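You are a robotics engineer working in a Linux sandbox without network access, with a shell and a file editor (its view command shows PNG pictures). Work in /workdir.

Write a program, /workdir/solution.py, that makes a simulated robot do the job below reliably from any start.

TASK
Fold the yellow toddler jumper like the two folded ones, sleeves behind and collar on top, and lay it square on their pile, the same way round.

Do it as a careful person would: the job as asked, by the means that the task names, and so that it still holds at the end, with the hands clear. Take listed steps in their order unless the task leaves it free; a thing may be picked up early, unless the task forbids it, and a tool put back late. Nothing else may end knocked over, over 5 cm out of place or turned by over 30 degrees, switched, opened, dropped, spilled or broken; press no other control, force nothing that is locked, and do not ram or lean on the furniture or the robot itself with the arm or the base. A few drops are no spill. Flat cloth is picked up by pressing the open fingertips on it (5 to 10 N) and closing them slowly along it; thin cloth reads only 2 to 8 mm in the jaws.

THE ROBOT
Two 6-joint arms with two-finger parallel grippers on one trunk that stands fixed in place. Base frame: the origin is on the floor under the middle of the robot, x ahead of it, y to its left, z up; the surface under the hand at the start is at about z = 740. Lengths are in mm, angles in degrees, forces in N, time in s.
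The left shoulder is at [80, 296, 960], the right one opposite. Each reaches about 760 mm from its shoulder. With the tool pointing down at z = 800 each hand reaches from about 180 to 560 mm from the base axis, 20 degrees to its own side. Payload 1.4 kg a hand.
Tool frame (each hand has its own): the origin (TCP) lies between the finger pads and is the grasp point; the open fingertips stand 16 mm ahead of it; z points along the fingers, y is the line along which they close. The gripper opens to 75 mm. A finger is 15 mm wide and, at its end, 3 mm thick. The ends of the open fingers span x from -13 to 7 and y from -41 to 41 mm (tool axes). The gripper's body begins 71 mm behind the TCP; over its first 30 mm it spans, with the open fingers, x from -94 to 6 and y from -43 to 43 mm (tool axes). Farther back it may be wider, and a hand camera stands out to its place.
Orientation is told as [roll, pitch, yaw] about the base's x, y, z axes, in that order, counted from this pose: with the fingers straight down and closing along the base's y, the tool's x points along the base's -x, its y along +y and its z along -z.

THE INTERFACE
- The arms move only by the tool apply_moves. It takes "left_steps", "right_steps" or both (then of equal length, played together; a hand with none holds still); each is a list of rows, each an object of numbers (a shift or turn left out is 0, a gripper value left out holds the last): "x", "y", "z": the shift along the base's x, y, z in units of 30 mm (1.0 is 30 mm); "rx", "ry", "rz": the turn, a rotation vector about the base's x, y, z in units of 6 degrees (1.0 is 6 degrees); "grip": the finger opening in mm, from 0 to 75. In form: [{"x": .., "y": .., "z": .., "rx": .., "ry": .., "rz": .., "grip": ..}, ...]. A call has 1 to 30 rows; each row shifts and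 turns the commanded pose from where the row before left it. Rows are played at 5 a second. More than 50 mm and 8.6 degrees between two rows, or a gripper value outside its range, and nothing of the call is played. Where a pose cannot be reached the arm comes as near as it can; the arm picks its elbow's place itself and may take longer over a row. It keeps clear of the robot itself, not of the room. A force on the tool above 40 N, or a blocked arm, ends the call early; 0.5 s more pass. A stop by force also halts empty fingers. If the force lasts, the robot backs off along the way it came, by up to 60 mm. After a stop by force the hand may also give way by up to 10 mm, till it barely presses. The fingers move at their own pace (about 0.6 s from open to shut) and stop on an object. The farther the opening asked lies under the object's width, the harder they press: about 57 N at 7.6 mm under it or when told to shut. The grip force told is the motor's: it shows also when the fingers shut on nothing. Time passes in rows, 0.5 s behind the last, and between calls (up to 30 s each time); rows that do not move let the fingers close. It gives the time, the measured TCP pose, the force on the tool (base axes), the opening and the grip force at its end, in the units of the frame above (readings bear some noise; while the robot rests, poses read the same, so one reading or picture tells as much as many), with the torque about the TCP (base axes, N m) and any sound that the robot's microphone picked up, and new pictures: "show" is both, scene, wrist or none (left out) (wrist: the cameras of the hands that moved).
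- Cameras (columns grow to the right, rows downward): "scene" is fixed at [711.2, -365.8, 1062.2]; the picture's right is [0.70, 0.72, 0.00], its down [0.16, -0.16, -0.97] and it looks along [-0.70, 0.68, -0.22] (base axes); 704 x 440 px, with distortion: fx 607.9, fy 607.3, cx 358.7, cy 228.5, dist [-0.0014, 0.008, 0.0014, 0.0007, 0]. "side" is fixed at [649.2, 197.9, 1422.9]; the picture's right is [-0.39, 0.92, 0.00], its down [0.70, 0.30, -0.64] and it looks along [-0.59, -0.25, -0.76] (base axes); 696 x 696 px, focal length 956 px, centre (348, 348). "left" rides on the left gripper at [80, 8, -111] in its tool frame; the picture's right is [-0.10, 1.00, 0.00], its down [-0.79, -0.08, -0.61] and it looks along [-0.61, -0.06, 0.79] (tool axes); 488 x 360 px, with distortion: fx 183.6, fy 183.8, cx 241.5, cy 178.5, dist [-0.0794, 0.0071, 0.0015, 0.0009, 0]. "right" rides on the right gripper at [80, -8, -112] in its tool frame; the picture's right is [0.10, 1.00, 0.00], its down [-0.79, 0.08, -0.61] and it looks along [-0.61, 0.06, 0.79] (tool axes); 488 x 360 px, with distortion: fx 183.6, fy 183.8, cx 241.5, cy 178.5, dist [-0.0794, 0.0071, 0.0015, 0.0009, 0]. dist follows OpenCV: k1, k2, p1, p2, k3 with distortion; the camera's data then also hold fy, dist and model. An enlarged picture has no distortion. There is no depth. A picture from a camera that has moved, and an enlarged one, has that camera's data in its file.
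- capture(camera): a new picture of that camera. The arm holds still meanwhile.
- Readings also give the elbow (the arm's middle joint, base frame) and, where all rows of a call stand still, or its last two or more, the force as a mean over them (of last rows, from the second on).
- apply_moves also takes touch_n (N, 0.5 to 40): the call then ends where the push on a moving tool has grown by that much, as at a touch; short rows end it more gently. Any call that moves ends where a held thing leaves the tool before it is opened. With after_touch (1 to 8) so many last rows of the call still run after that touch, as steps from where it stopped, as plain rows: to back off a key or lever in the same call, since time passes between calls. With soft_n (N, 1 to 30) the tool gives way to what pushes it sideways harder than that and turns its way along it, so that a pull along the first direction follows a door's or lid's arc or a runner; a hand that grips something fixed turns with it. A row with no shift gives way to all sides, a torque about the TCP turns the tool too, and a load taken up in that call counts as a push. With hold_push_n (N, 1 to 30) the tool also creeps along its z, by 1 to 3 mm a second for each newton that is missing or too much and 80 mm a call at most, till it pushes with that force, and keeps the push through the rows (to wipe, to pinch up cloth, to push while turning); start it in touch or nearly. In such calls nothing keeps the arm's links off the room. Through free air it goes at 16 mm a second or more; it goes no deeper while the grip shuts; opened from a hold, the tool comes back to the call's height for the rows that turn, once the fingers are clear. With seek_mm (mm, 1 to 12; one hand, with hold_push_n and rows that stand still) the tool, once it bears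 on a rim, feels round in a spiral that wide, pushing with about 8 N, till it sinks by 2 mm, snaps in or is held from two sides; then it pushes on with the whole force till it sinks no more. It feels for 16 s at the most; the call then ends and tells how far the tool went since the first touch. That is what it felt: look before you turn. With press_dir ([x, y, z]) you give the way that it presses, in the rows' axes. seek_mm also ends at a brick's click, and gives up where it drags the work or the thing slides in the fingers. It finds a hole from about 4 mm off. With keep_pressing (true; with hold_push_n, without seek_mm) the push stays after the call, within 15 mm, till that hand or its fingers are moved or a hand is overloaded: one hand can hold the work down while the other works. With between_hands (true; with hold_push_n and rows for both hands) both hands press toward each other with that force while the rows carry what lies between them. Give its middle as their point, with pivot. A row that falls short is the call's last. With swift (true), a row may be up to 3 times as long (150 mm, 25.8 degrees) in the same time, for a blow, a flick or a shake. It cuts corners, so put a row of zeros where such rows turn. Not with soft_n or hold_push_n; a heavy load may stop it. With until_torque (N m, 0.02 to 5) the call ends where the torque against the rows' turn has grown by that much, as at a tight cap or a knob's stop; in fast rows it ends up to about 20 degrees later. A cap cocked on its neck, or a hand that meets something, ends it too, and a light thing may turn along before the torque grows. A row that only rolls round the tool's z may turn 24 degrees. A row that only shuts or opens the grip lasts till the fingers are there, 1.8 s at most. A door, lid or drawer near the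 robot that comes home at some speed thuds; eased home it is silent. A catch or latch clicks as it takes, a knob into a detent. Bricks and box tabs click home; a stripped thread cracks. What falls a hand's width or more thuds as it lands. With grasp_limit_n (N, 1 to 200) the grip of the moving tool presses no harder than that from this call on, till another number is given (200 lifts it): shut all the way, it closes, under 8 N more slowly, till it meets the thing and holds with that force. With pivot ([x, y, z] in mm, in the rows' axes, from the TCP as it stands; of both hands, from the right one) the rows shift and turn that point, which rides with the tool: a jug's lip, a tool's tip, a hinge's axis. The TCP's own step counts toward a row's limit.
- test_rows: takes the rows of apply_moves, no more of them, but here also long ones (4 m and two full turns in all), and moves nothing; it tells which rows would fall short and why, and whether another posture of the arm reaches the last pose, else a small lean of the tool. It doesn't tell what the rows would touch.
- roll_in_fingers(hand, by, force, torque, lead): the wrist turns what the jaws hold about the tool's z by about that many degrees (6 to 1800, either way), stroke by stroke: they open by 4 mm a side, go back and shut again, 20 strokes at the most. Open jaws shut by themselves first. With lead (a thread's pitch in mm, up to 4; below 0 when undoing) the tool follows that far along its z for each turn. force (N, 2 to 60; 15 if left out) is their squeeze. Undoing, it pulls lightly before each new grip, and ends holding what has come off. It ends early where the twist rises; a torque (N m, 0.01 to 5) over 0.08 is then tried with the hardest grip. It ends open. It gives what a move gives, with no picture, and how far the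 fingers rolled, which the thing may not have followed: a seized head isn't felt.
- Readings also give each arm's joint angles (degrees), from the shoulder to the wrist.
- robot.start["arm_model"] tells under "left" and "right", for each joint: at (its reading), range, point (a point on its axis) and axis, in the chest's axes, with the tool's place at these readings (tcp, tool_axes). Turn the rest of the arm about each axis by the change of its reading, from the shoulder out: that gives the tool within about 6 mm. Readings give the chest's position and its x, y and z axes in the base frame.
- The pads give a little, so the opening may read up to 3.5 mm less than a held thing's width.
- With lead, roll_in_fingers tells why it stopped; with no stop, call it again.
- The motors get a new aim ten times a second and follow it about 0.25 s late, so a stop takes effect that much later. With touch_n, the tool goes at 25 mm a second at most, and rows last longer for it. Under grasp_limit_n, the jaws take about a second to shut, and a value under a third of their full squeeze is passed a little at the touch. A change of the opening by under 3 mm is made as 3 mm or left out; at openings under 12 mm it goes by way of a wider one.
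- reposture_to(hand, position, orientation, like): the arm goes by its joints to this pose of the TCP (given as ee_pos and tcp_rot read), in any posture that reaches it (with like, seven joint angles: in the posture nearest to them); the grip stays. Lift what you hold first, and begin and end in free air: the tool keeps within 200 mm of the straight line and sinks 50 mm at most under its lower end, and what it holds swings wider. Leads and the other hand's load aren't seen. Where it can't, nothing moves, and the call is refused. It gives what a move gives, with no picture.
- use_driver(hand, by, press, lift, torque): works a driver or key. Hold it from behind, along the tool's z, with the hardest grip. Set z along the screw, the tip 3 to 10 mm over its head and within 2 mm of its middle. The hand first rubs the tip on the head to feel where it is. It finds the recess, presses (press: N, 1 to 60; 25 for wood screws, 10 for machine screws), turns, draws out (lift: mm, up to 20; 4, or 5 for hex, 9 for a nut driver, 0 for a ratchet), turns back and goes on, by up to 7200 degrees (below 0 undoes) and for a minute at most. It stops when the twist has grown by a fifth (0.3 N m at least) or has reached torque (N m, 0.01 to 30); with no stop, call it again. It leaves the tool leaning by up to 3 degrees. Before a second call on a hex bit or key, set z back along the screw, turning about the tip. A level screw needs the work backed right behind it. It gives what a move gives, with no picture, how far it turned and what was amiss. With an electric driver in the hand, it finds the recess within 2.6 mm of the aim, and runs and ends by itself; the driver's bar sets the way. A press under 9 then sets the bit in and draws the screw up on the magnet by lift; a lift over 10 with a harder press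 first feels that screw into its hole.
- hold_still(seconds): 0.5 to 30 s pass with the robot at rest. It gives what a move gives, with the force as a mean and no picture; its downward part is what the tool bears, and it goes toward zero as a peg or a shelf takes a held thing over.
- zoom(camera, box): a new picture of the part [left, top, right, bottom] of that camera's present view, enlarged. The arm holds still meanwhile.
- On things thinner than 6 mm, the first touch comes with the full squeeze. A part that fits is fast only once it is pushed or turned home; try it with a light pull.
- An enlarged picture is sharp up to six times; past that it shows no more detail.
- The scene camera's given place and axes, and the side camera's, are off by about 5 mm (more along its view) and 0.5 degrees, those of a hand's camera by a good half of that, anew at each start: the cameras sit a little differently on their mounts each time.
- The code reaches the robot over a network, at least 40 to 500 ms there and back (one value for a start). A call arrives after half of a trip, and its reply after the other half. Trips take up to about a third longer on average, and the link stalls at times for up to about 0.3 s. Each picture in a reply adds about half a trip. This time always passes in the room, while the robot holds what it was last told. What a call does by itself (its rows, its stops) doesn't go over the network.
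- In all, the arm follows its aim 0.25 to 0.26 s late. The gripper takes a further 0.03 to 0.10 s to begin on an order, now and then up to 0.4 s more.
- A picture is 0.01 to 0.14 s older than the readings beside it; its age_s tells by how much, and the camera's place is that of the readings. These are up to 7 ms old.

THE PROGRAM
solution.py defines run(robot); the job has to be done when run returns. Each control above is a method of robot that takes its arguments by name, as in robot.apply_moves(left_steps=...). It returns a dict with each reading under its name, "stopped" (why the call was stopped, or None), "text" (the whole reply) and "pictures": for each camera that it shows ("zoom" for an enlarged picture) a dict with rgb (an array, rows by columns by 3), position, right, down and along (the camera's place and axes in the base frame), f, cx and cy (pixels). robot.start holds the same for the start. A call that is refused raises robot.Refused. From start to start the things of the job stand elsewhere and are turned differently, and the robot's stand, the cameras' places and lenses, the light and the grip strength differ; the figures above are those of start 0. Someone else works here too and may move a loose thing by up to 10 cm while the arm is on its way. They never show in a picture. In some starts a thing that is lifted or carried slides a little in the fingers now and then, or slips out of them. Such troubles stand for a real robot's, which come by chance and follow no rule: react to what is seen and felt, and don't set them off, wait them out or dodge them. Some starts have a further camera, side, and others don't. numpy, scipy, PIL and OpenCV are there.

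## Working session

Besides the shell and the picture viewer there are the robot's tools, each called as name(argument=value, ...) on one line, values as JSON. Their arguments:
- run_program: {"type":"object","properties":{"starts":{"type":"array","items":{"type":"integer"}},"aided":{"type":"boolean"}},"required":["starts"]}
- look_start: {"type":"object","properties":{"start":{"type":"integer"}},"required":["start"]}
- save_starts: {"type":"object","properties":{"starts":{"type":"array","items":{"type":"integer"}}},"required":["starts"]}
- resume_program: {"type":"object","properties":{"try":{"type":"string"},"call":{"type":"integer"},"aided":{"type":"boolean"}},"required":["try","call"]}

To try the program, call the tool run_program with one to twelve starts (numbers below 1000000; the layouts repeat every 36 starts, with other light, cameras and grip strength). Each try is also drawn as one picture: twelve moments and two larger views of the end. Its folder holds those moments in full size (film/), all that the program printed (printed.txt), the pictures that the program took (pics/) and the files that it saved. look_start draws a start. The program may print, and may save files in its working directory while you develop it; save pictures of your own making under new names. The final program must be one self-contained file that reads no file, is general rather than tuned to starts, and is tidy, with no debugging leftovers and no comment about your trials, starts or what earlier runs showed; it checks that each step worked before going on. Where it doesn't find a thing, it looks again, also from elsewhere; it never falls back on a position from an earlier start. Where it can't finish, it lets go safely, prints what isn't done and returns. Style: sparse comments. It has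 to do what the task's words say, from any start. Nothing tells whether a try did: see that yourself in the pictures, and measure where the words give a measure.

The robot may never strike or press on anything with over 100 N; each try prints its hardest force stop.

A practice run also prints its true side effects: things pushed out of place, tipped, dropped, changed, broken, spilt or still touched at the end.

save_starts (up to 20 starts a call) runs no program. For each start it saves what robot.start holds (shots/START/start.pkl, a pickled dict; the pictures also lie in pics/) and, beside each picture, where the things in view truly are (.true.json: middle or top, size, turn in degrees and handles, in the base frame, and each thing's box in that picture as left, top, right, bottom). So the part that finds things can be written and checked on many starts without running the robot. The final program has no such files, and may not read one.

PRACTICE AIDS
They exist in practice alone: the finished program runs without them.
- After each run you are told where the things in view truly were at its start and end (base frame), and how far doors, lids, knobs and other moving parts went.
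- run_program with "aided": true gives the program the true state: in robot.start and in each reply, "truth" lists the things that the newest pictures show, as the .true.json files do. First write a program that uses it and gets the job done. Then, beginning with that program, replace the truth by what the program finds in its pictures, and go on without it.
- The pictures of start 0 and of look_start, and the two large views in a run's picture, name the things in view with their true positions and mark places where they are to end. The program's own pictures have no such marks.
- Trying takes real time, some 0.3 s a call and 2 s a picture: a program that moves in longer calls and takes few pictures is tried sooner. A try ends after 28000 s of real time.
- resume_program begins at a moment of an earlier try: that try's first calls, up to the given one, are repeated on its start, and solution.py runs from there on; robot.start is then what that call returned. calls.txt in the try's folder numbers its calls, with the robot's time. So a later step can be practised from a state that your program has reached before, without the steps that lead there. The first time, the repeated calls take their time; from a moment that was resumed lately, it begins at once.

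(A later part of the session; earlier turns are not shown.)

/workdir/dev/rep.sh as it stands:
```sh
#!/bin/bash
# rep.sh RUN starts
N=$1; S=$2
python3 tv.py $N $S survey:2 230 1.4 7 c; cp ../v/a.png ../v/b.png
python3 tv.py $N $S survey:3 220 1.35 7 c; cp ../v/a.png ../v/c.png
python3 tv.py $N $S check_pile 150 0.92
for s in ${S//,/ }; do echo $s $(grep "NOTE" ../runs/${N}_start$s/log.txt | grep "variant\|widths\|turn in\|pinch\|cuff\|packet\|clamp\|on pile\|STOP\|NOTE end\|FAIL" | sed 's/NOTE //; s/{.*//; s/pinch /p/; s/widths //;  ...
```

```bash
cd /workdir/dev && cat core_arm.py core_eye.py core_rig.py
```

```text
from contextlib import suppress

import numpy as np
import cv2
from scipy import ndimage
from scipy.optimize import least_squares
from scipy.spatial import cKDTree
from scipy.spatial.transform import Rotation

SIDE = {'left': 1, 'right': -1}
X, Y, Z = np.eye(3)
TIP = np.array([-3.0, 0.0, 16.0])                      # middle of the fingertips, tool frame
STIFFNESS = np.array([80, 80, 80, 10, 10, 10]) * 1e3   # joints, N mm per radian


def vec(*a):
    return np.array(a, float)


def unit(v):
    return v / np.linalg.norm(v)


def expm(v):
    return cv2.Rodrigues(np.asarray(v, float))[0]


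def logm(R):
    return Rotation.from_matrix(R).as_rotvec()


def turn(axis, degrees):
    return expm(np.radians(degrees) * unit(np.asarray(axis, float)))


def rpy(roll, pitch, yaw):
    return turn(Z, yaw) @ turn(Y, pitch) @ turn(X, roll) @ np.diag([-1.0, 1.0, -1.0])


class Arm:
    """Kinematics of one arm. A pose is (place of the fingertips, tool axes)."""
    JOINTS = [0, 1, 3, 4, 5, 6]

    def __init__(self, model, chest):
        pick = lambda key: np.array(model[key], float)[self.JOINTS]
        self.q0, self.limits = np.radians(pick('at')), np.radians(pick('range'))
        self.points = pick('point') + chest
        self.axes = np.array([unit(a) for a in pick('axis')])
        u, _, v = np.linalg.svd(np.array(model['tool_axes']).T)
        self.R0 = u @ v
        self.tip0 = np.array(model['tcp']) + chest + self.R0 @ TIP
        base, shoulder, elbow, bend, swing, roll = self.points
        wrist = roll + self.axes[5] * ((swing - roll) @ self.axes[5])
        self.wrist = self.R0.T @ (wrist - self.tip0)
        self.shoulder = complex(np.hypot(*(shoulder - base)[:2]), (shoulder - base)[2])
        self.links = np.linalg.norm([elbow - shoulder, bend - elbow, wrist - bend], axis=1)
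        self.errors = np.zeros(15)    # of the joints, of the camera's place and axes, and of the arm's place
        self.angles0 = self.angles(self.tip0, self.R0)
        self.signs = np.sign(self.angles(*self.forward(self.q0 + 0.01)[:2]) - self.angles0)

    def forward(self, q):
        """Pose at these joint angles, with each joint's place and axis."""
        R, t, points, axes = np.eye(3), np.zeros(3), [], []
        for p, a, dq in zip(self.points, self.axes, q - self.q0):
            points.append(R @ p + t)
            axes.append(R @ a)
            E = expm(a * dq)
            R, t = R @ E, R @ (p - E @ p) + t
        return R @ self.tip0 + t, R @ self.R0, np.array(points), np.array(axes)

    def angles(self, tip, R):
        d = tip + R @ self.wrist - self.points[0]
        out = unit(vec(d[0], d[1], 0))
        rise = np.arctan2(R[2, 2], R[:, 2] @ out)
        a, b, c = self.links
        span = complex(d @ out, d[2]) - c * np.exp(1j * rise) - self.shoulder
        cos = (abs(span) ** 2 - a * a - b * b) / (2 * a * b)
        if abs(cos) > 1:
            return None
        elbow = np.arccos(cos)
        upper = np.angle(span) + np.arctan2(b * np.sin(elbow), a + b * cos)
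        normal = np.cos(rise) * Z - np.sin(rise) * out
        return vec(np.arctan2(d[1], d[0]), upper, elbow, upper - elbow - rise,
                   np.arcsin(R[:, 2] @ vec(-out[1], out[0], 0)), np.arctan2(R[:, 1] @ normal, -R[:, 0] @ normal))

    def inverse(self, tip, R):
        """Joint angles for a pose, or None if it lies too far off."""
        angles = self.angles(tip, R)
        return None if angles is None else self.q0 + self.signs * (angles - self.angles0)

    def reaches(self, tip, R):
        out = unit((tip - self.points[0]) * (1, 1, 0))
        low, high = self.limits.T + self.errors[:6]
        return all(q is not None and ((q > low + 0.06) & (q < high - 0.06)).all()
                   for q in (self.inverse(tip - self.errors[12:] + k * out, R) for k in (0, 8)))

    def leaned(self, tip, R, axis=None):
        """The tool axes nearest to R, leaning away from the arm's base, that reach the tip."""
        if axis is None:
            axis = np.cross((tip - self.points[0]) * (1, 1, 0), Z)
        for degrees in range(80):
            lean = turn(axis, degrees) @ R
            if self.reaches(tip, lean):
                return lean
        raise Failed('a place is out of reach')

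    def asked(self, tip, R):
        """The pose to ask for so that the hand truly comes to the one given."""
        q = self.inverse(tip - self.errors[12:], R)
        return (tip, R) if q is None else self.forward(q - self.errors[:6])[:2]

    def pressing(self, tip, R, force, offset=0):
        """The pose to ask for so that the soft joints press down with this force, that far off the tip."""
        q = self.inverse(tip, R)
        if q is None:
            raise Failed('a place is out of reach')
        _, _, points, axes = self.forward(q)
        return self.forward(q - force * np.cross(axes, tip + offset - points)[:, 2] / STIFFNESS)[:2]

    def rows_between(self, a, b):
        """How many rows a step needs; a nearly straight elbow has to bend slowly."""
        elbows = np.degrees([q[2] for q in (self.angles(*a), self.angles(*b)) if q is not None] or [0])
        return int(max(apart(tcp(a), tcp(b), 48, 8.4), np.ptp(elbows) / 5 * (elbows.min() < 50))) + 1


class Failed(Exception):
    pass


TABLE = 740.0
CELL = 2.0
GRID = np.stack(np.meshgrid(np.arange(90, 820, CELL), np.arange(-820, 600, CELL), indexing='ij'), -1)
GRIPPER = np.array([(245, 141), (230, 141), (179, 224), (177, 245), (122, 259), (122, 312), (162, 337), (162, 360),
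                    (323, 360), (338, 300), (338, 237), (303, 237), (295, 214)])    # in the right hand's picture
# Half the outline of the spread jumper: distance from the collar's top, distance from the middle line.
OUTLINE = np.array([(7, 0), (3, 26), (-5, 49), (8, 64), (21, 98), (40, 146), (50, 168), (65, 194), (87, 225),
                    (103, 245), (148, 288), (196, 334), (254, 385), (290, 354), (257, 297), (200, 211), (162, 152),
                    (248, 152), (309, 141), (333, 136), (373, 132), (373, 0)], float)
RIM = np.vstack([np.linspace(a, b, int(np.linalg.norm(b - a)), endpoint=False) for a, b in zip(OUTLINE, OUTLINE[1:])])
RIM_OUT = np.gradient(RIM, axis=0)[:, ::-1] * (-1, 1)
RIM_OUT /= np.linalg.norm(RIM_OUT, axis=1)[:, None]
RIM_TREE = cKDTree(RIM)
ERROR_SIZES = np.r_[np.radians([1, 2.5, 3, 4, 3, 3]), [3] * 3, np.radians([0.35] * 3), 8, 8, 1]
CAMERA_SAG = np.r_[np.zeros(8), -2, 0, np.radians(-0.5), np.zeros(4)]


class Lie:
    """A frame on the table: s runs along the heading, w across it to the robot's left."""

    def __init__(self, x, y, heading):
        self.numbers, self.origin = vec(x, y, heading), vec(x, y)
        c, s = np.cos(np.radians(heading)), np.sin(np.radians(heading))
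        self.axes = np.array([(c, s), np.sign(c) * vec(-s, c)])
        self.heading, self.yaw = heading, (heading + 90) % 180 - 90
        self.lean = -np.r_[self.axes[1], 0]    # turning about this takes a hand's body toward the robot

    def at(self, s, w, height=0.0):
        return np.r_[self.origin + vec(s, w) @ self.axes, TABLE + height]

    def slant(self, side):
        """Like lean, but the hand's body also goes a little to the left (1) or right (-1)."""
        return self.lean - 0.5 * side * np.r_[self.axes[0], 0]

    def own(self, points):
        return (points[..., :2] - self.origin) @ self.axes.T

    def beyond(self, points):
        """How far points lie outside the outline of a jumper spread out in this frame."""
        own = self.own(points)
        own[..., 1] = abs(own[..., 1])
        distance, i = RIM_TREE.query(own)
        across = ((own - RIM[i]) * RIM_OUT[i]).sum(-1)
        return np.where(distance < 3, across, distance * np.sign(across))


class View:
    """A hand camera's picture, sorted into the yellow jumper, the pink pile and the rest."""

    def __init__(self, state, hand, arm, white):
        picture = state['pictures'][hand]
        self.arm, self.place = arm, np.array(picture['position'], float)
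        u, _, v = np.linalg.svd(np.c_[picture['right'], picture['down'], picture['along']])
        self.axes = u @ v
        self.lens = np.array([[picture['f'], 0, picture['cx']], [0, picture['fy'], picture['cy']], [0, 0, 1]])
        self.dist = np.array(picture['dist'], float)
        _, self.tool, points, axes = arm.forward(np.radians(state[hand + '_joint angles'])[arm.JOINTS])
        self.shifts, self.turns = np.cross(axes, self.place - points).T, axes.T

        rgb = cv2.GaussianBlur(picture['rgb'].astype(np.float32), (0, 0), 0.9)
        corners = GRIPPER if hand == 'right' else GRIPPER * (-1, 1) + (478, 0)
        free = cv2.fillPoly(np.ones(rgb.shape[:2], np.uint8), [corners.astype(np.int32)], 0) > 0
        if hand not in white:
            colours = rgb[free]
            blue = colours[:, 2] / (colours.sum(1) + 30)
            white[hand] = np.median(colours[blue >= np.median(blue)], axis=0)
        r, g, b = np.moveaxis(rgb / white[hand], -1, 0)
        warm = 0.6 * r + 0.4 * g
        yellow = (warm - b) / (warm + b + 0.08) > 0.19
        pink = ((r - g) / (r + g + 0.08) > 0.06) & ~ndimage.binary_dilation(yellow, iterations=2)
        self.tints = {'jumper': warm - b, 'pile': r - g}
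        self.masks = {'jumper': self.solid(yellow & free), 'pile': self.solid(pink & free)}
        self.known = free & (self.masks['jumper'] | self.masks['pile'] | (warm > 0.42))
        self.clear = ndimage.binary_erosion(free & (self.known | ndimage.binary_dilation(yellow | pink, iterations=3)), iterations=5)

    @staticmethod
    def solid(mask):
        """The mask without specks and without the holes that a print leaves."""
        for value, size in ((True, 150), (False, 2500)):
            labels, _ = ndimage.label(mask == value)
            mask = mask ^ ((labels > 0) & (np.bincount(labels.ravel())[labels] < size))
        return mask

    def camera(self, errors):
        place = self.place + self.shifts @ errors[:6] + self.tool @ errors[6:9] + errors[12:]
        return place, expm(self.turns @ errors[:6] + self.tool @ errors[9:12]) @ self.axes

    def edge_rays(self, kind):
        """Rays, in the camera's axes, through the places where the thing's tint has faded by half."""
        mask = self.masks[kind]
        pixels = np.argwhere(mask & ~ndimage.binary_erosion(mask) & self.clear)[::4]
        if not len(pixels):
            return np.zeros((0, 3))
        slope = np.dstack(np.gradient(ndimage.gaussian_filter(mask.astype(float), 2)))[tuple(pixels.T)]
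        out = -slope / (np.linalg.norm(slope, axis=1, keepdims=True) + 1e-9)
        across = pixels[:, None] + np.linspace(-3, 5, 17)[:, None] * out[:, None]
        tint = ndimage.map_coordinates(self.tints[kind], across.T, order=1, mode='nearest')
        inner, outer = tint[:2].mean(0), tint[-2:].mean(0)
        share = np.clip((tint - outer) / np.maximum(inner - outer, 1e-3), 0, 1).mean(0)
        pixels = pixels + (8.5 * share - 3.25)[:, None] * out
        flat = cv2.undistortPointsIter(pixels[:, None, ::-1].copy(), self.lens, self.dist, None, None, (3, 30, 1e-6))[:, 0]
        rays = np.c_[flat, np.ones(len(flat))]
        return rays[(rays @ self.axes[2]) / np.linalg.norm(rays, axis=1) < -0.45]

    def on_plane(self, rays, height, errors):
        place, axes = self.camera(errors)
        rays = rays @ axes.T
        return (place + rays * (TABLE + height - place[2]) / rays[:, 2:])[:, :2]

    def sample(self, image, z):
        """The image as seen on the grid at this height, and how steeply each cell is seen."""
        place, axes = self.camera(self.arm.errors)
        rays = np.dstack([GRID - place[:2], np.full(GRID.shape[:2], z - place[2])])
        local = rays @ axes
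        flat = local[..., :2] / np.maximum(local[..., 2:], 1)
        r2 = (flat ** 2).sum(-1, keepdims=True)
        pixels = flat * (1 + self.dist[0] * r2 + self.dist[1] * r2 ** 2) * np.diag(self.lens)[:2] + self.lens[:2, 2]
        seen = cv2.remap(image.astype(np.float32), pixels.astype(np.float32), None, cv2.INTER_LINEAR)
        return seen, (r2[..., 0] < 4) * -rays[..., 2] / np.linalg.norm(rays, axis=-1)


def top_view(views, kind, height):
    """The cells of the grid that the thing covers, each judged mostly by the views from right above it."""
    votes = np.zeros(GRID.shape[:2] + (2,))
    for view in views:
        seen, steep = view.sample(np.dstack([view.masks[kind], view.known]), TABLE + height)
        votes += seen * (steep > 0.3)[..., None] * steep[..., None] ** 10
    labels, count = ndimage.label(ndimage.binary_opening(votes[..., 0] > 0.5 * votes[..., 1] + 1e-9))
    if not count:
        return labels > 0
    return ndimage.binary_fill_holes(labels == 1 + np.bincount(labels.ravel())[1:].argmax())


def rim_of(mask):
    return GRID[mask & ~ndimage.binary_erosion(mask)]


def softened(misses, scale):
    return np.sign(misses) * np.sqrt(np.log1p((misses / scale) ** 2))


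def fit_lie(points, lie, scales=(25, 8, 3)):
    for scale in scales:
        lie = Lie(*least_squares(lambda p: softened(Lie(*p).beyond(points), scale), lie.numbers,
                                 x_scale=(1, 1, 0.3), max_nfev=25).x)
    return lie


def calibrate(views, lie, arms):
    """Finds the arms' and cameras' errors from views of the spread jumper, whose outline is known."""
    rays = [view.edge_rays('jumper') for view in views]
    errors_of = lambda p: dict(zip(arms, p[3:].reshape(len(arms), -1) * ERROR_SIZES + CAMERA_SAG))

    def misses(p):
        errors = errors_of(p)
        return Lie(*p[:3]).beyond(np.vstack([v.on_plane(r, 4, errors[v.arm]) for v, r in zip(views, rays)]))

    def cost(p, scale):
        tips = [arm.forward(arm.q0 + errors[:6])[0] - arm.tip0 for arm, errors in errors_of(p).items()]
        return np.r_[0.5 * softened(misses(p), scale), p[3:], np.ravel(tips) / 4]

    p = np.r_[lie.numbers, np.zeros(len(ERROR_SIZES) * len(arms))]
    for scale in (25, 10, 4, 2):
        p = least_squares(cost, p, args=(scale,), max_nfev=10).x
    for arm, errors in errors_of(p).items():
        arm.errors = errors
    # A shift of both arms alike does not show in the pictures, so the readings settle it.
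    common = np.mean([arm.asked(vec(300, 0, TABLE), rpy(0, 0, 0))[0][0] - 300 for arm in arms])
    for arm in arms:
        arm.errors[12] += common
    return Lie(*p[:3] + (common, 0, 0)), np.median(abs(misses(p)))


def edge_points(views, kind='jumper', height=4):
    return np.vstack([view.on_plane(view.edge_rays(kind), height, view.arm.errors) for view in views])


class Stopped(Failed):
    pass


class Dropped(Stopped):
    pass


def between(a, b, k):
    return a[0] + k * (b[0] - a[0]), expm(k * logm(b[1] @ a[1].T)) @ a[1]


def apart(a, b, step, degrees):
    return max(np.linalg.norm(b[0] - a[0]) / step, np.degrees(np.linalg.norm(logm(b[1] @ a[1].T))) / degrees)


def tcp(pose):
    return pose[0] - pose[1] @ TIP, pose[1]


def row_between(a, b, count=1):
    (p, R), (p1, R1) = tcp(a), tcp(b)
    step = np.r_[(p1 - p) / 30, np.degrees(logm(R1 @ R.T)) / 6] / count
    return dict(zip(('x', 'y', 'z', 'rx', 'ry', 'rz'), map(float, step)))


class Rig:
    """Turns fingertip paths into rows and keeps track of what has been commanded."""

    def __init__(self, robot):
        self.robot, self.state, self.white = robot, robot.start, {}
        chest = np.array(robot.start['chest position'], float)
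        self.arms = {h: Arm(robot.start['arm_model'][h], chest) for h in SIDE}
        self.aim, self.sent, self.trust = {}, {}, {}
        self.resync(SIDE, 100)

    def reading(self, hand):
        R = rpy(*self.state[hand + '_tcp_rot'])
        return np.array(self.state[hand + '_ee_pos'], float) + R @ TIP, R

    def pose(self, hand):
        read = self.reading(hand)
        return between(self.arms[hand].asked(*read), read, 2)

    def resync(self, hands, trust=1):
        """Takes the readings for the commanded poses; trust is how many later readings they are worth."""
        for h in hands:
            self.aim[h], self.sent[h], self.trust[h] = self.pose(h), self.reading(h), trust

    def holds(self, hand):
        return 0.8 < self.state[hand + '_grip_width'] < 25

    def possible(self, hand, pose, opening):
        row = dict(row_between(self.sent[hand], self.arms[hand].asked(*pose)), grip=float(opening))
        return 'hand would fall short' not in self.robot.test_rows(**{hand + '_steps': [row]})['text']

    def play(self, frames, show=False, retries=2):
        """Plays frames of ({hand: pose}, opening or None), a row each unless that is too long."""
        rows, owners = {h: [] for h in frames[0][0]}, []
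        for n, (poses, grip) in enumerate(frames):
            asked = {h: self.arms[h].asked(*poses[h]) for h in rows}
            count = max(self.arms[h].rows_between(self.sent[h], asked[h]) for h in rows)
            owners += [n] * count
            for h in rows:
                row = row_between(self.sent[h], asked[h], count)
                rows[h] += [row if grip is None else dict(row, grip=float(grip))] * count
                self.aim[h], self.sent[h] = poses[h], asked[h]
        for i in range(0, len(owners), 30):
            options = {h + '_steps': r[i:i + 30] for h, r in rows.items()}
            if show and i + 30 >= len(owners):
                options['show'] = 'wrist'
            try:
                self.state = self.robot.apply_moves(**options)
                why = self.state['stopped'] or 'out of reach' * ('out of reach' in self.state['text'])
            except self.robot.Refused as refusal:
                self.state, why = self.robot.hold_still(seconds=0.5), f'blocked: {refusal}'
            if why:
                self.resync(rows)
                if 'blocked' not in why or not retries:
                    raise (Dropped if 'left the tool' in why else Stopped)(why)
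                nearest = min(owners[i:i + 30], key=lambda n: max(apart(self.aim[h], frames[n][0][h], 6, 1) for h in rows))
                return self.play(frames[nearest:], show, retries - 1)

    def move(self, *stations, step=45, grip=None, show=False, lean=None, rest=0):
        """Leads the hands through stations of {hand: pose}, leaning them where the reach needs it."""
        frames, last = [], self.aim
        for poses in stations:
            count = int(max(apart(last[h], poses[h], step, 7.5) for h in poses)) + 1
            for i in range(1, count + 1):
                frame = {h: between(last[h], poses[h], i / count) for h in poses}
                frames.append(({h: (p, self.arms[h].leaned(p, R, lean)) for h, (p, R) in frame.items()}, grip))
            last = poses
        self.play(frames + frames[-1:] * rest, show)

    def look(self, *stations, grip=0, lean=None):
        views = []
        for poses in stations:
            with suppress(Stopped):
                self.move(poses, grip=grip, show=True, lean=lean, rest=2)
                for h in poses:
                    views.append(View(self.state, h, self.arms[h], self.white))
                    self.trust[h] += 1
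                    self.sent[h] = between(self.sent[h], self.reading(h), 1 / self.trust[h])
        return views

    def pinch(self, spots, opening, force, lean):
        """Presses the open fingertips on the cloth at {hand: pose}, closes them slowly and lifts a little."""
        def frame(lift, share, sway=0):
            poses = {}
            for h, (p, R) in spots.items():
                lowest = min((R @ vec(x, 0, 0))[2] for x in (-6, 8))
                poses[h] = self.arms[h].pressing(p + (lift - lowest) * Z + sway * R[:, 1], R, share * force)
            return poses
        self.move(raised(spots, 30), grip=opening, lean=lean)
        self.play([(frame(*a), opening) for a in ((15, 0), (8, 0), (3, 0), (0, 0.25), (0, 0.6), (0, 1))])
        with suppress(Dropped):
            self.play([(frame(0, 1, (-1) ** i), w) for i, w in enumerate([*np.linspace(opening, 13, 6)[1:], 0, 0, 0, 0])])
        with suppress(Dropped):
            self.play([(frame(*a), 0) for a in ((0, 0.5), (0, 0), (8, 0), (18, 0))])
        return all(self.holds(h) for h in spots)

    def let_go(self, hands, opening, away):
        """Opens the fingers and draws back; the y of away counts toward each hand's own side."""
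        self.play([({h: self.aim[h] for h in hands}, opening)] * 2)
        self.move({h: (self.aim[h][0] + away * (1, SIDE[h], 1), self.aim[h][1]) for h in hands}, step=30)


def raised(poses, height):
    return {h: (p + height * Z, R) for h, (p, R) in poses.items()}


def pair(frame, s, w, height, pitch=0, yaw=0, tilt=0):
    """Mirrored poses of both hands; yaw takes their cameras outward, tilt takes their bodies away from the robot."""
    return {h: (frame.at(s, g * w, height), turn(Z, frame.yaw) @ turn(Y, tilt) @ rpy(0, pitch, -g * yaw))
            for h, g in SIDE.items()}
```

```bash
cd /workdir/dev && cat t41.py t42.py && ./rep.sh 029 84,85,86,87,88,89,90,91,92,93,94,95
```

```text
import sys,re,numpy as np
from sheet import load
n=sys.argv[1]
for s in sys.argv[2].split(','):
    st,log=load(f'{n}_start{s}'); y=p=None
    for t,r,e in log:
        for th in r.get('truth') or []:
            if th['name'].startswith('yellow'): y=th
            if th['name'].startswith('folded') and th['centre'][2]>770: p=th
    if s==sys.argv[2].split(',')[0] and len(sys.argv)>3: print(y,p)
    c=np.array(y['corners'])[:,:2]-p['centre'][:2]; e=[c[1]-c[0],c[2]-c[1]]; e.sort(key=lambda v:abs(v[1]))
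    print(s,'size %.0f x %.0f'%tuple(np.linalg.norm(v) for v in e),'yaw %.0f'%np.degrees(np.arctan(e[0][1]/e[0][0])),'mid',c.mean(0).round(),'x %.0f..%.0f y %.0f..%.0f'%(c[:,0].min(),c[:,0].max(),c[:,1].min(),c[:,1].max()),'top',y['top_z'],'neck',(np.array(y['neck'][:2])-p['centre'][:2]))
import sys,re,numpy as np
from sheet import load
exec(open('core_arm.py').read()+open('core_eye.py').read())
n=sys.argv[1]; rows=[]
for s in sys.argv[2].split(','):
    st,log=load(f'{n}_start{s}'); txt=open(f'../runs/{n}_start{s}/log.txt').read()
    box=lambda w:[float(v) for v in re.findall(r'NOTE %s middle \[\s*(\S+)\s+(\S+?)\s*\] yaw (\S+) size (\S+) x (\S+)'%w,txt)[-1]]
    def neck(tag,before):
        k=[i for i,(t,r,e) in enumerate(log) if t.startswith(tag)]; k=k[0] if before else len(log)
        for t,r,e in log[:k][::-1]:
            for th in r.get('truth') or []:
                if th['name'].startswith('yellow'): return np.array(th['neck'][:2])
    S,P,O=box('strip'),box('packet'),box('on pile')
    pick='pick_up' if int(n)>28 else 'lay_on_pile'
    row=[Lie(*S[:3]).own(neck('fold_in_half',1))[1],Lie(*S[:3]).own(neck(pick,1))[1],Lie(*P[:3]).own(neck(pick,1))[1],Lie(*O[:3]).own(neck('check_pile',0))[1],P[2]-S[2],O[2],S[4],P[4],O[4]]
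    rows.append(row); print(s,np.round(row))
print('neck w: strip, halved in strip frame, in packet frame, on pile; dyaw, yaw; widths',np.mean(rows,0).round(1))
84 variant 1 ;p0 [2.6,3.5];p0 [2.0,2.6];[[158,176,196,200,177,162,117],[152,193,212,218,186,165,130]];left [180. 203. 170. -16.];p0 [4.1];right [180. 219. 170. -32.];p0 [3.8];[[95,86,84,88,87,92,93],[94,93,93,97,99,105,107]];p0 [2.0,1.7];packet [536. 16.] yaw 9.5 size 175 x 205 out 11;clamp 9.0;end 30 50;on pile [ 396. -447.] yaw 3.0 size 172 x 201 out 10 off [-3. 1.];
85 variant 2 ;p0 [3.6,3.9];p0 [2.1,2.1];[[164,203,223,233,217,198,133],[152,180,197,204,185,169,121]];left [180. 230. 170. -43.];p0 [3.9];right [180. 203. 170. -16.];p0 [3.9];[[91,86,87,90,96,102,106],[91,90,87,89,89,91,90]];p0 [3.6,3.9];packet [530. 17.] yaw 14.5 size 176 x 199 out 8;clamp 7.8;end 30 50;on pile [ 349. -558.] yaw 0.9 size 171 x 197 out 10 off [ 0. -5.];
86 variant 0 ;p0 [3.2,3.5];p0 [2.6,2.6];[[164,186,198,204,187,176,131],[152,173,190,192,172,159,124]];left [180. 207. 170. -20.];p0 [3.5];right [180. 195. 170. -8.];p0 [4.6];[[90,82,76,77,89,84,83],[85,87,84,84,87,87,88]];p0 [3.2,3.2];packet [537. 17.] yaw 14.5 size 172 x 185 out 7;clamp 9.0;end 30 50;on pile [ 294. -563.] yaw 0.4 size 168 x 180 out 9 off [-2. -6.];
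87 variant 0 ;p0 [3.5,3.5];p0 [2.3,2.7];[[166,189,206,215,194,183,132],[155,179,195,201,179,161,121]];left [180. 217. 170. -30.];p0 [3.9];right [180. 200. 170. -13.];p0 [4.3];[[86,83,82,82,88,97,102],[89,87,86,86,87,87,89]];p0 [2.3,2.0];packet [538. 19.] yaw 13.4 size 177 x 199 out 10;clamp 8.2;end 30 50;on pile [ 400. -606.] yaw 4.7 size 171 x 194 out 9 off [-1. -2.];
88 variant 2 ;p0 [3.6,3.2];p0 [2.0,2.4];[[156,187,206,217,200,182,124],[155,187,205,216,199,185,130]];left [180. 214. 170. -27.];p0 [4.0];right [180. 212. 170. -25.];p0 [4.4];[[87,87,84,87,89,94,97],[86,87,84,87,94,91,94]];STOP stopped in row 5 (left hand): the force on the tool passed its limit at 40 N (the readings are from after the stop); the commanded pose is now the measured one;p0 [2.8,2.4];packet [521. 28.] yaw 11.9 size 168 x 197 out 11;clamp 9.2;end 30 50;on pile [ 342. -455.] yaw 2.9 size 167 x 196 out 12 off [-2. -1.];
89 variant 0 ;p0 [3.2,2.5];p0 [2.1,2.2];[[154,177,196,200,189,177,121],[163,187,205,213,196,183,132]];left [180. 205. 170. -18.];p0 [2.9];right [180. 212. 170. -25.];p0 [3.9];[[89,84,83,87,97,90,93],[88,87,86,88,98,90,90]];p0 [3.8,2.7];packet [531. 27.] yaw 11.1 size 174 x 195 out 12;clamp 10.8;end 30 50;on pile [ 343. -507.] yaw -1.8 size 172 x 182 out 13 off [-5. -6.];
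90 variant 2 ;p0 [3.6,3.8];p0 [2.1,1.9];[[167,199,219,226,209,190,132],[129,182,195,189,180,171,125]];left [180. 228. 170. -41.];p0 [3.6];right [175. 199. 165. -12.];p0 [2.4];[[80,80,80,83,89,98,100],[102,100,99,107,108,102,104]];p0 [2.4,1.9];packet [524. 14.] yaw 11.5 size 167 x 212 out 15;clamp 12.6;end 30 50;on pile [ 288. -608.] yaw 0.5 size 168 x 206 out 12 off [-4. -1.];
91 variant 2 ;p0 [3.6,3.4];p0 [2.2,2.2];[[159,180,201,205,190,178,123],[148,192,210,216,207,185,170]];left [180. 210. 170. -23.];p0 [3.4];right [180. 213. 170. -26.];p0 [3.8];[[98,92,85,87,89,94,95],[89,90,89,90,103,92,97]];p0 [2.4,2.0];packet [523. 23.] yaw 11.0 size 176 x 200 out 9;clamp 8.5;end 30 50;on pile [ 396. -553.] yaw 1.3 size 170 x 191 out 10 off [-3. -2.];
92 variant 1 ;p0 [3.5,3.8];p0 [2.1,2.1];[[157,175,196,200,177,164,121],[168,187,208,210,190,175,133]];left [180. 201. 170. -14.];p0 [3.0];right [180. 211. 170. -24.];p0 [4.2];[[93,85,84,86,90,94,95],[89,86,82,85,88,89,90]];p0 [1.8,2.4];packet [528. 29.] yaw 12.0 size 169 x 194 out 14;clamp 8.3;end 8 50;on pile [ 290. -458.] yaw -0.4 size 168 x 192 out 10 off [-5. -3.];
93 variant 0 ;p0 [3.4,3.7];p0 [2.2,2.2];[[161,185,203,206,185,169,127],[157,182,202,206,188,176,127]];left [180. 210. 170. -23.];p0 [3.7];right [180. 207. 170. -20.];p0 [4.0];[[89,85,88,91,91,97,100],[83,87,84,86,86,87,87]];p0 [1.6,2.8];packet [520. 26.] yaw 11.9 size 170 x 196 out 9;clamp 9.0;end 30 50;on pile [ 393. -454.] yaw -0.3 size 170 x 185 out 8 off [-3. -1.];
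94 variant 1 ;p0 [3.5,3.5];p0 [2.3,2.3];[[157,170,192,186,173,165,128],[158,175,192,185,167,150,126]];left [175. 193. 165. -6.];p0 [1.6];right [175. 193. 165. -6.];p0 [3.9];[[105,100,96,98,99,102,103],[100,96,93,91,92,92,93]];p0 [2.3,2.0];packet [532. 26.] yaw 8.3 size 173 x 208 out 9;clamp 10.1;end 30 50;on pile [ 344. -552.] yaw 3.5 size 168 x 205 out 13 off [-6. 1.];
95 variant 1 ;p0 [3.8,2.8];p0 [2.2,2.2];[[165,183,203,207,187,174,130],[153,178,188,195,182,162,120]];left [180. 210. 170. -23.];p0 [3.6];right [180. 191. 170. -4.];p0 [3.2];[[91,81,79,81,84,88,88],[90,89,91,90,117,95,94]];cuff right [261. 107.];p0 [2.4];[[90,81,78,83,84,88,88],[90,90,92,91,92,95,94]];p0 [1.8,4.0];packet [540. 14.] yaw 16.6 size 170 x 192 out 10;clamp 24.0;STOP the fingers did not shut evenly on the fold;packet [543. 12.] yaw 16.2 size 170 x 191 out 9;clamp 7.6;end 30 50;on pile [ 295. -557.] yaw 0.4 size 167 x 187 out 10 off [-2. -1.];
```

View /workdir/v/a.png

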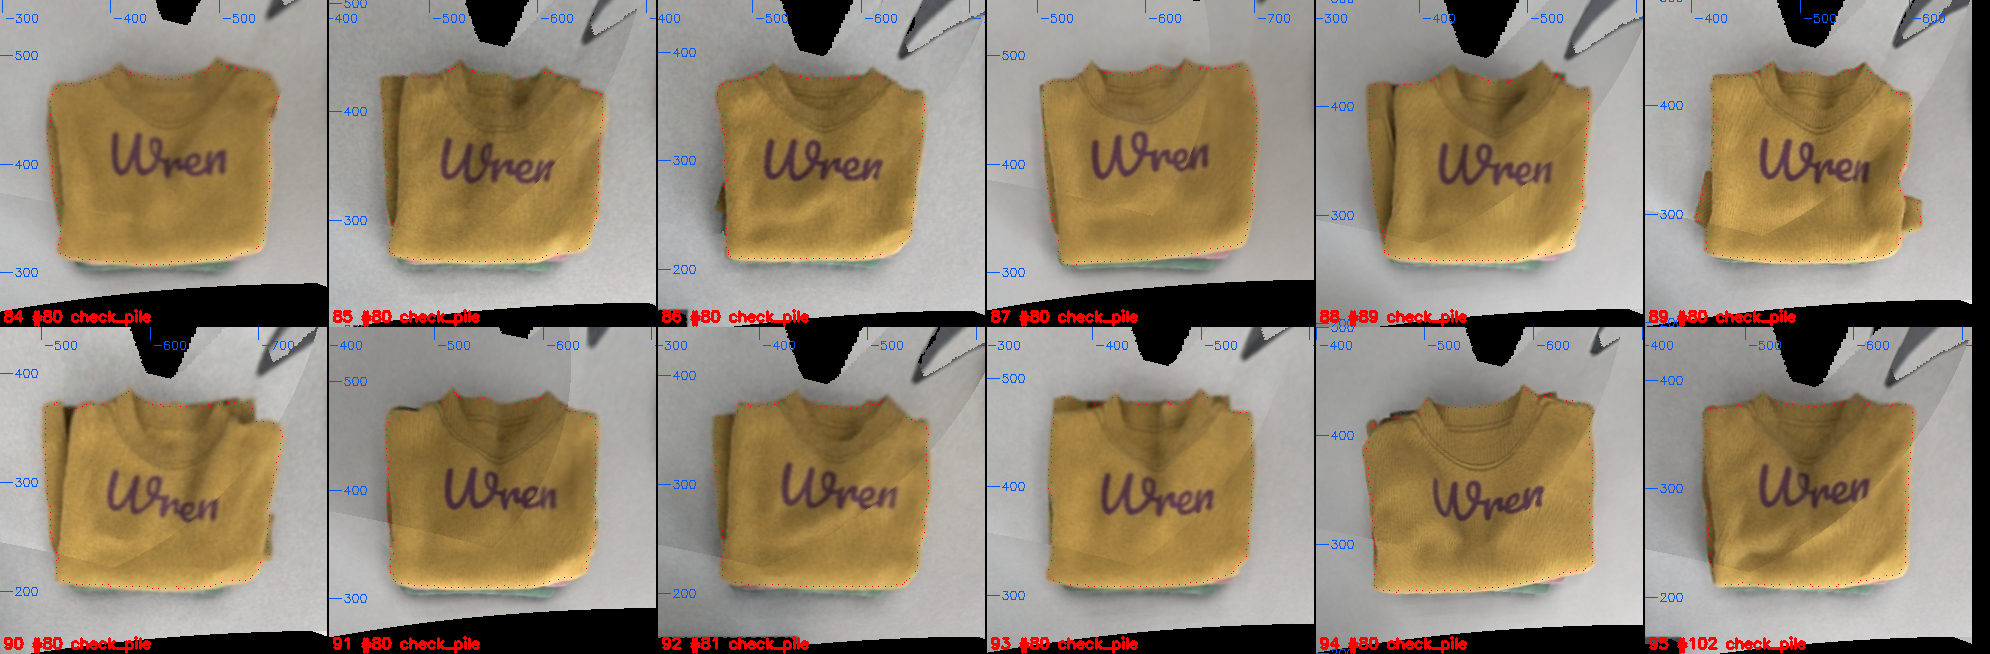

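View /workdir/v/c.png

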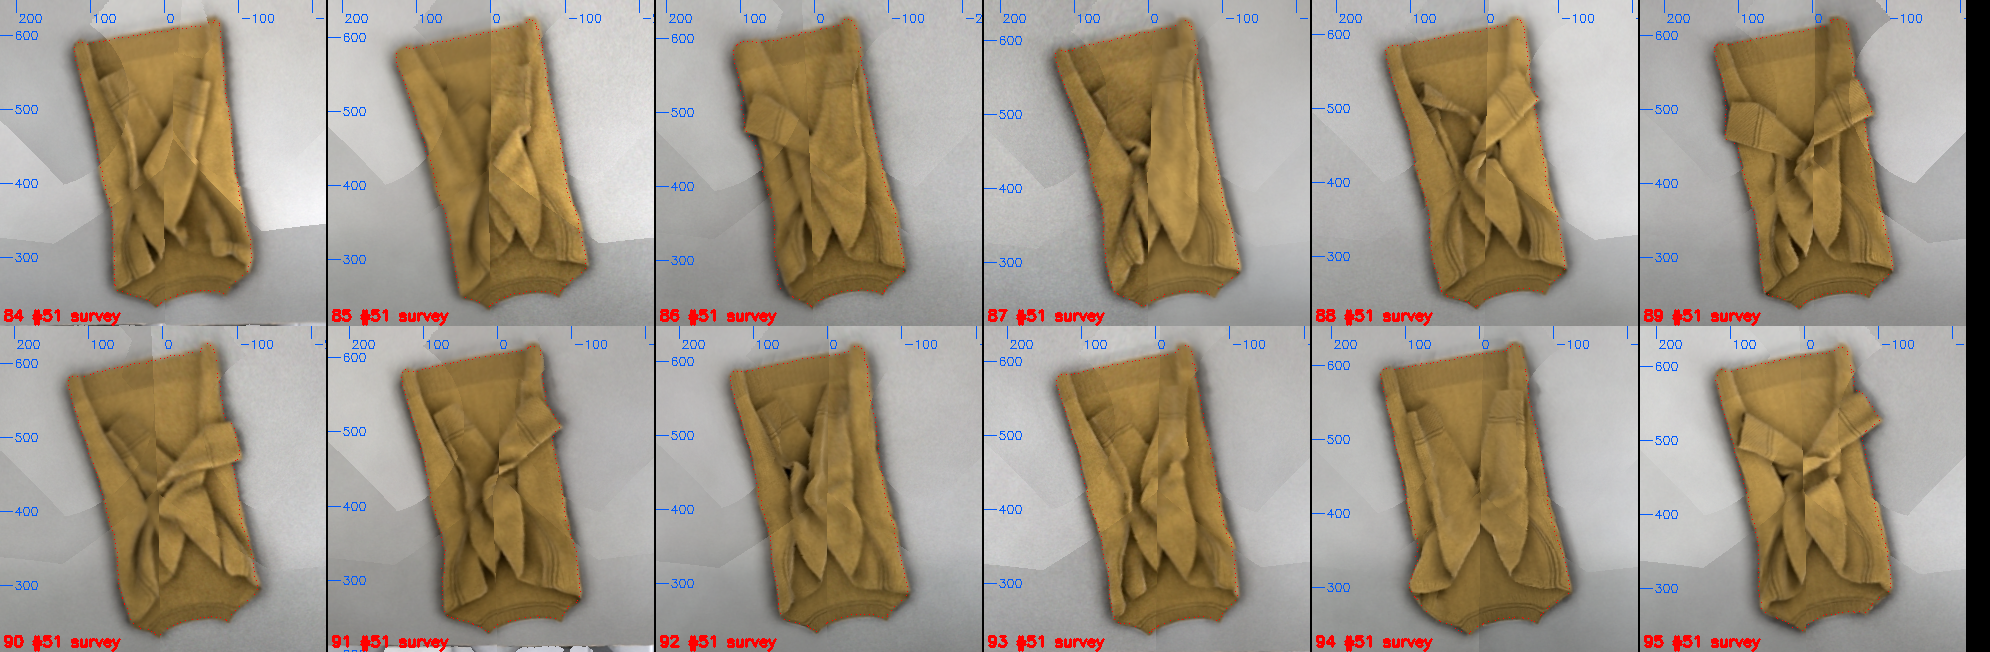

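View /workdir/v/b.png

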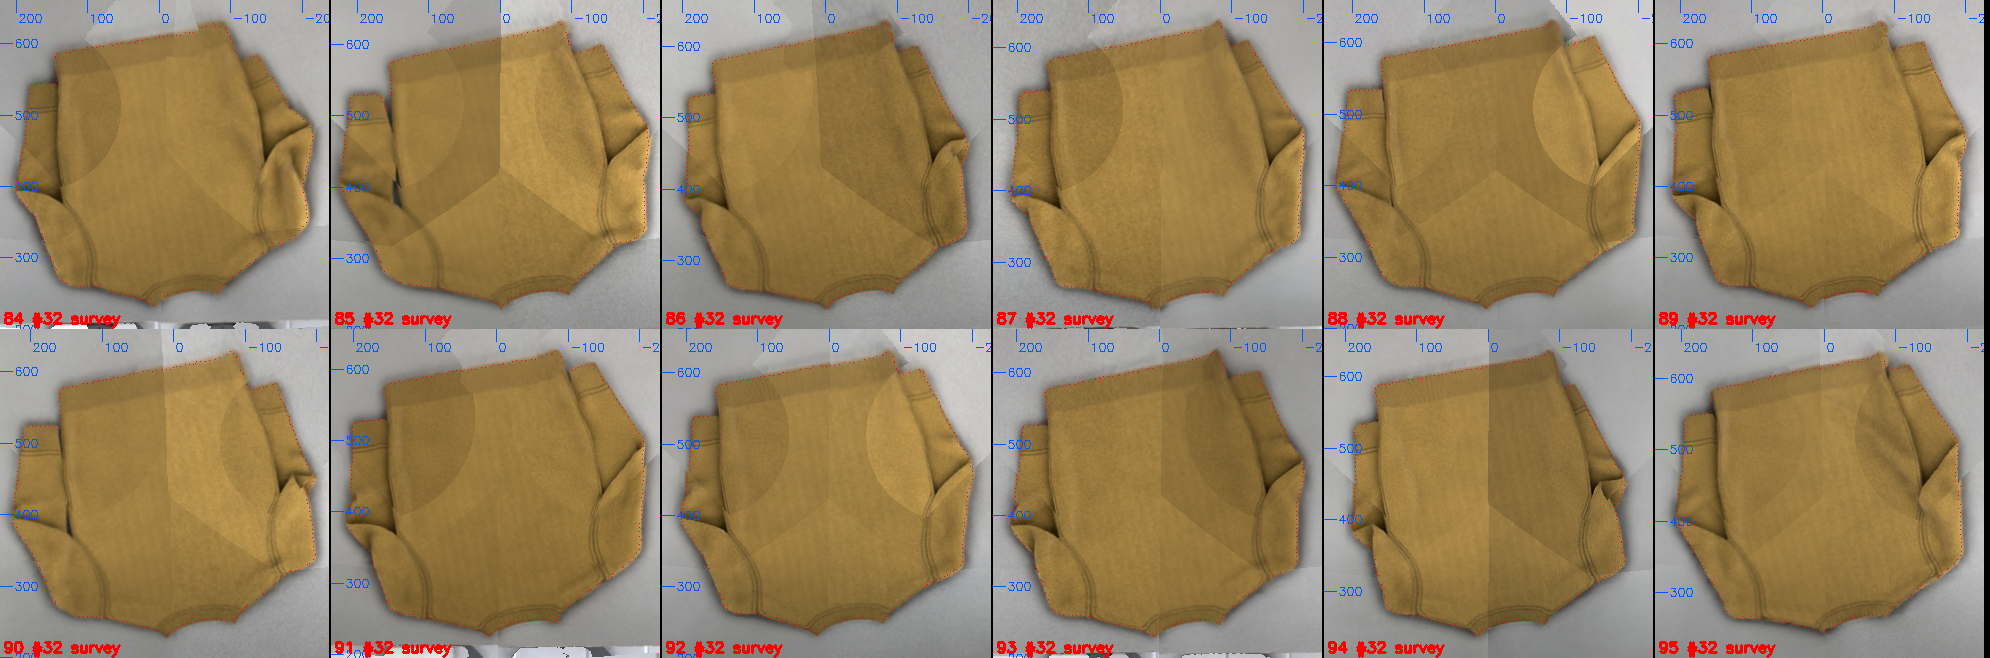

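```bash
cd /workdir/dev && python3 t41.py 029 84,85,86,87,88,89,90,91,92,93,94,95 1; python3 t42.py 029 84,85,86,87,88,89,90,91,92,93,94,95
```

```text
{'name': 'yellow toddler jumper', 'centre': [381.0, -450.0, 804.0], 'corners': [[322.0, -545.0, 802.0], [482.0, -537.0, 793.0], [470.0, -344.0, 785.0], [320.0, -356.0, 804.0]], 'top_z': 834.0, 'own_corners': [[425.0, -405.0, 797.0], [402.0, -506.0, 796.0], [446.0, -532.0, 801.0], [461.0, -399.0, 797.0]], 'lies_open': 0.25, 'neck': [486.0, -462.0, 793.0]} {'name': 'folded toddler jumper', 'centre': [402.0, -454.0, 778.0], 'size': [184.0, 183.0, 26.0], 'yaw': -89.0, 'tilt': 0, 'foot_top_z': [766.0, 791.0]}
84 size 160 x 193 yaw 3 mid [-4.  8.] x -82..80 y -91..110 top 834.0 neck [84. -8.]
85 size 161 x 190 yaw -1 mid [1. 4.] x -81..83 y -90..100 top 828.0 neck [ 83. -20.]
86 size 146 x 188 yaw -9 mid [-8. -6.] x -88..74 y -104..84 top 831.0 neck [83. -8.]
87 size 160 x 189 yaw -1 mid [-4.  2.] x -92..81 y -89..100 top 831.0 neck [87.  4.]
88 size 145 x 208 yaw -6 mid [-4.  0.] x -81..76 y -103..105 top 831.0 neck [ 79. -17.]
89 size 157 x 188 yaw -4 mid [-4. -9.] x -82..75 y -107..94 top 830.0 neck [ 80. -14.]
90 size 151 x 200 yaw 6 mid [2. 2.] x -86..83 y -106..110 top 830.0 neck [ 75. -15.]
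91 size 145 x 198 yaw -7 mid [-5.  0.] x -81..77 y -103..95 top 829.0 neck [82. -8.]
92 size 153 x 206 yaw 3 mid [-8.  2.] x -89..73 y -106..100 top 825.0 neck [ 82. -25.]
93 size 166 x 166 yaw 2 mid [3. 7.] x -83..87 y -83..97 top 826.0 neck [ 75. -11.]
94 size 167 x 181 yaw 9 mid [-2. 13.] x -90..89 y -96..111 top 830.0 neck [76.  7.]
95 size 145 x 188 yaw -2 mid [-6. -1.] x -89..77 y -94..94 top 832.0 neck [82. -5.]
84 [ -6. -10. -16. -20.   1.   3. 186. 205. 201.]
85 [  4.  -0.  -8. -17.   2.   1. 181. 199. 197.]
86 [  1.   9.   3.   0.   3.   0. 169. 185. 180.]
87 [  2.   3.  -3.  -1.   2.   5. 173. 199. 194.]
88 [ -7. -11. -17. -20.   1.   3. 183. 197. 196.]
89 [ -1.   2.   3.  -8.   0.  -2. 177. 195. 182.]
90 [  5.   3.  -2. -12.   0.   0. 184. 212. 206.]
91 [ -7.  -0.  -4. -11.   1.   1. 181. 200. 191.]
92 [ -5. -15. -19. -20.   1.  -0. 174. 194. 192.]
93 [ -2.  -4.  -6. -11.  -0.  -0. 176. 196. 185.]
94 [  2.  -3.  -0.  -0.  -3.   4. 193. 208. 205.]
95 [ -1.  -1.  -4.  -3.   5.   0. 177. 191. 187.]
neck w: strip, halved in strip frame, in packet frame, on pile; dyaw, yaw; widths [ -1.2  -2.4  -6.  -10.3   1.    1.3 179.5 198.4 193. ]
```

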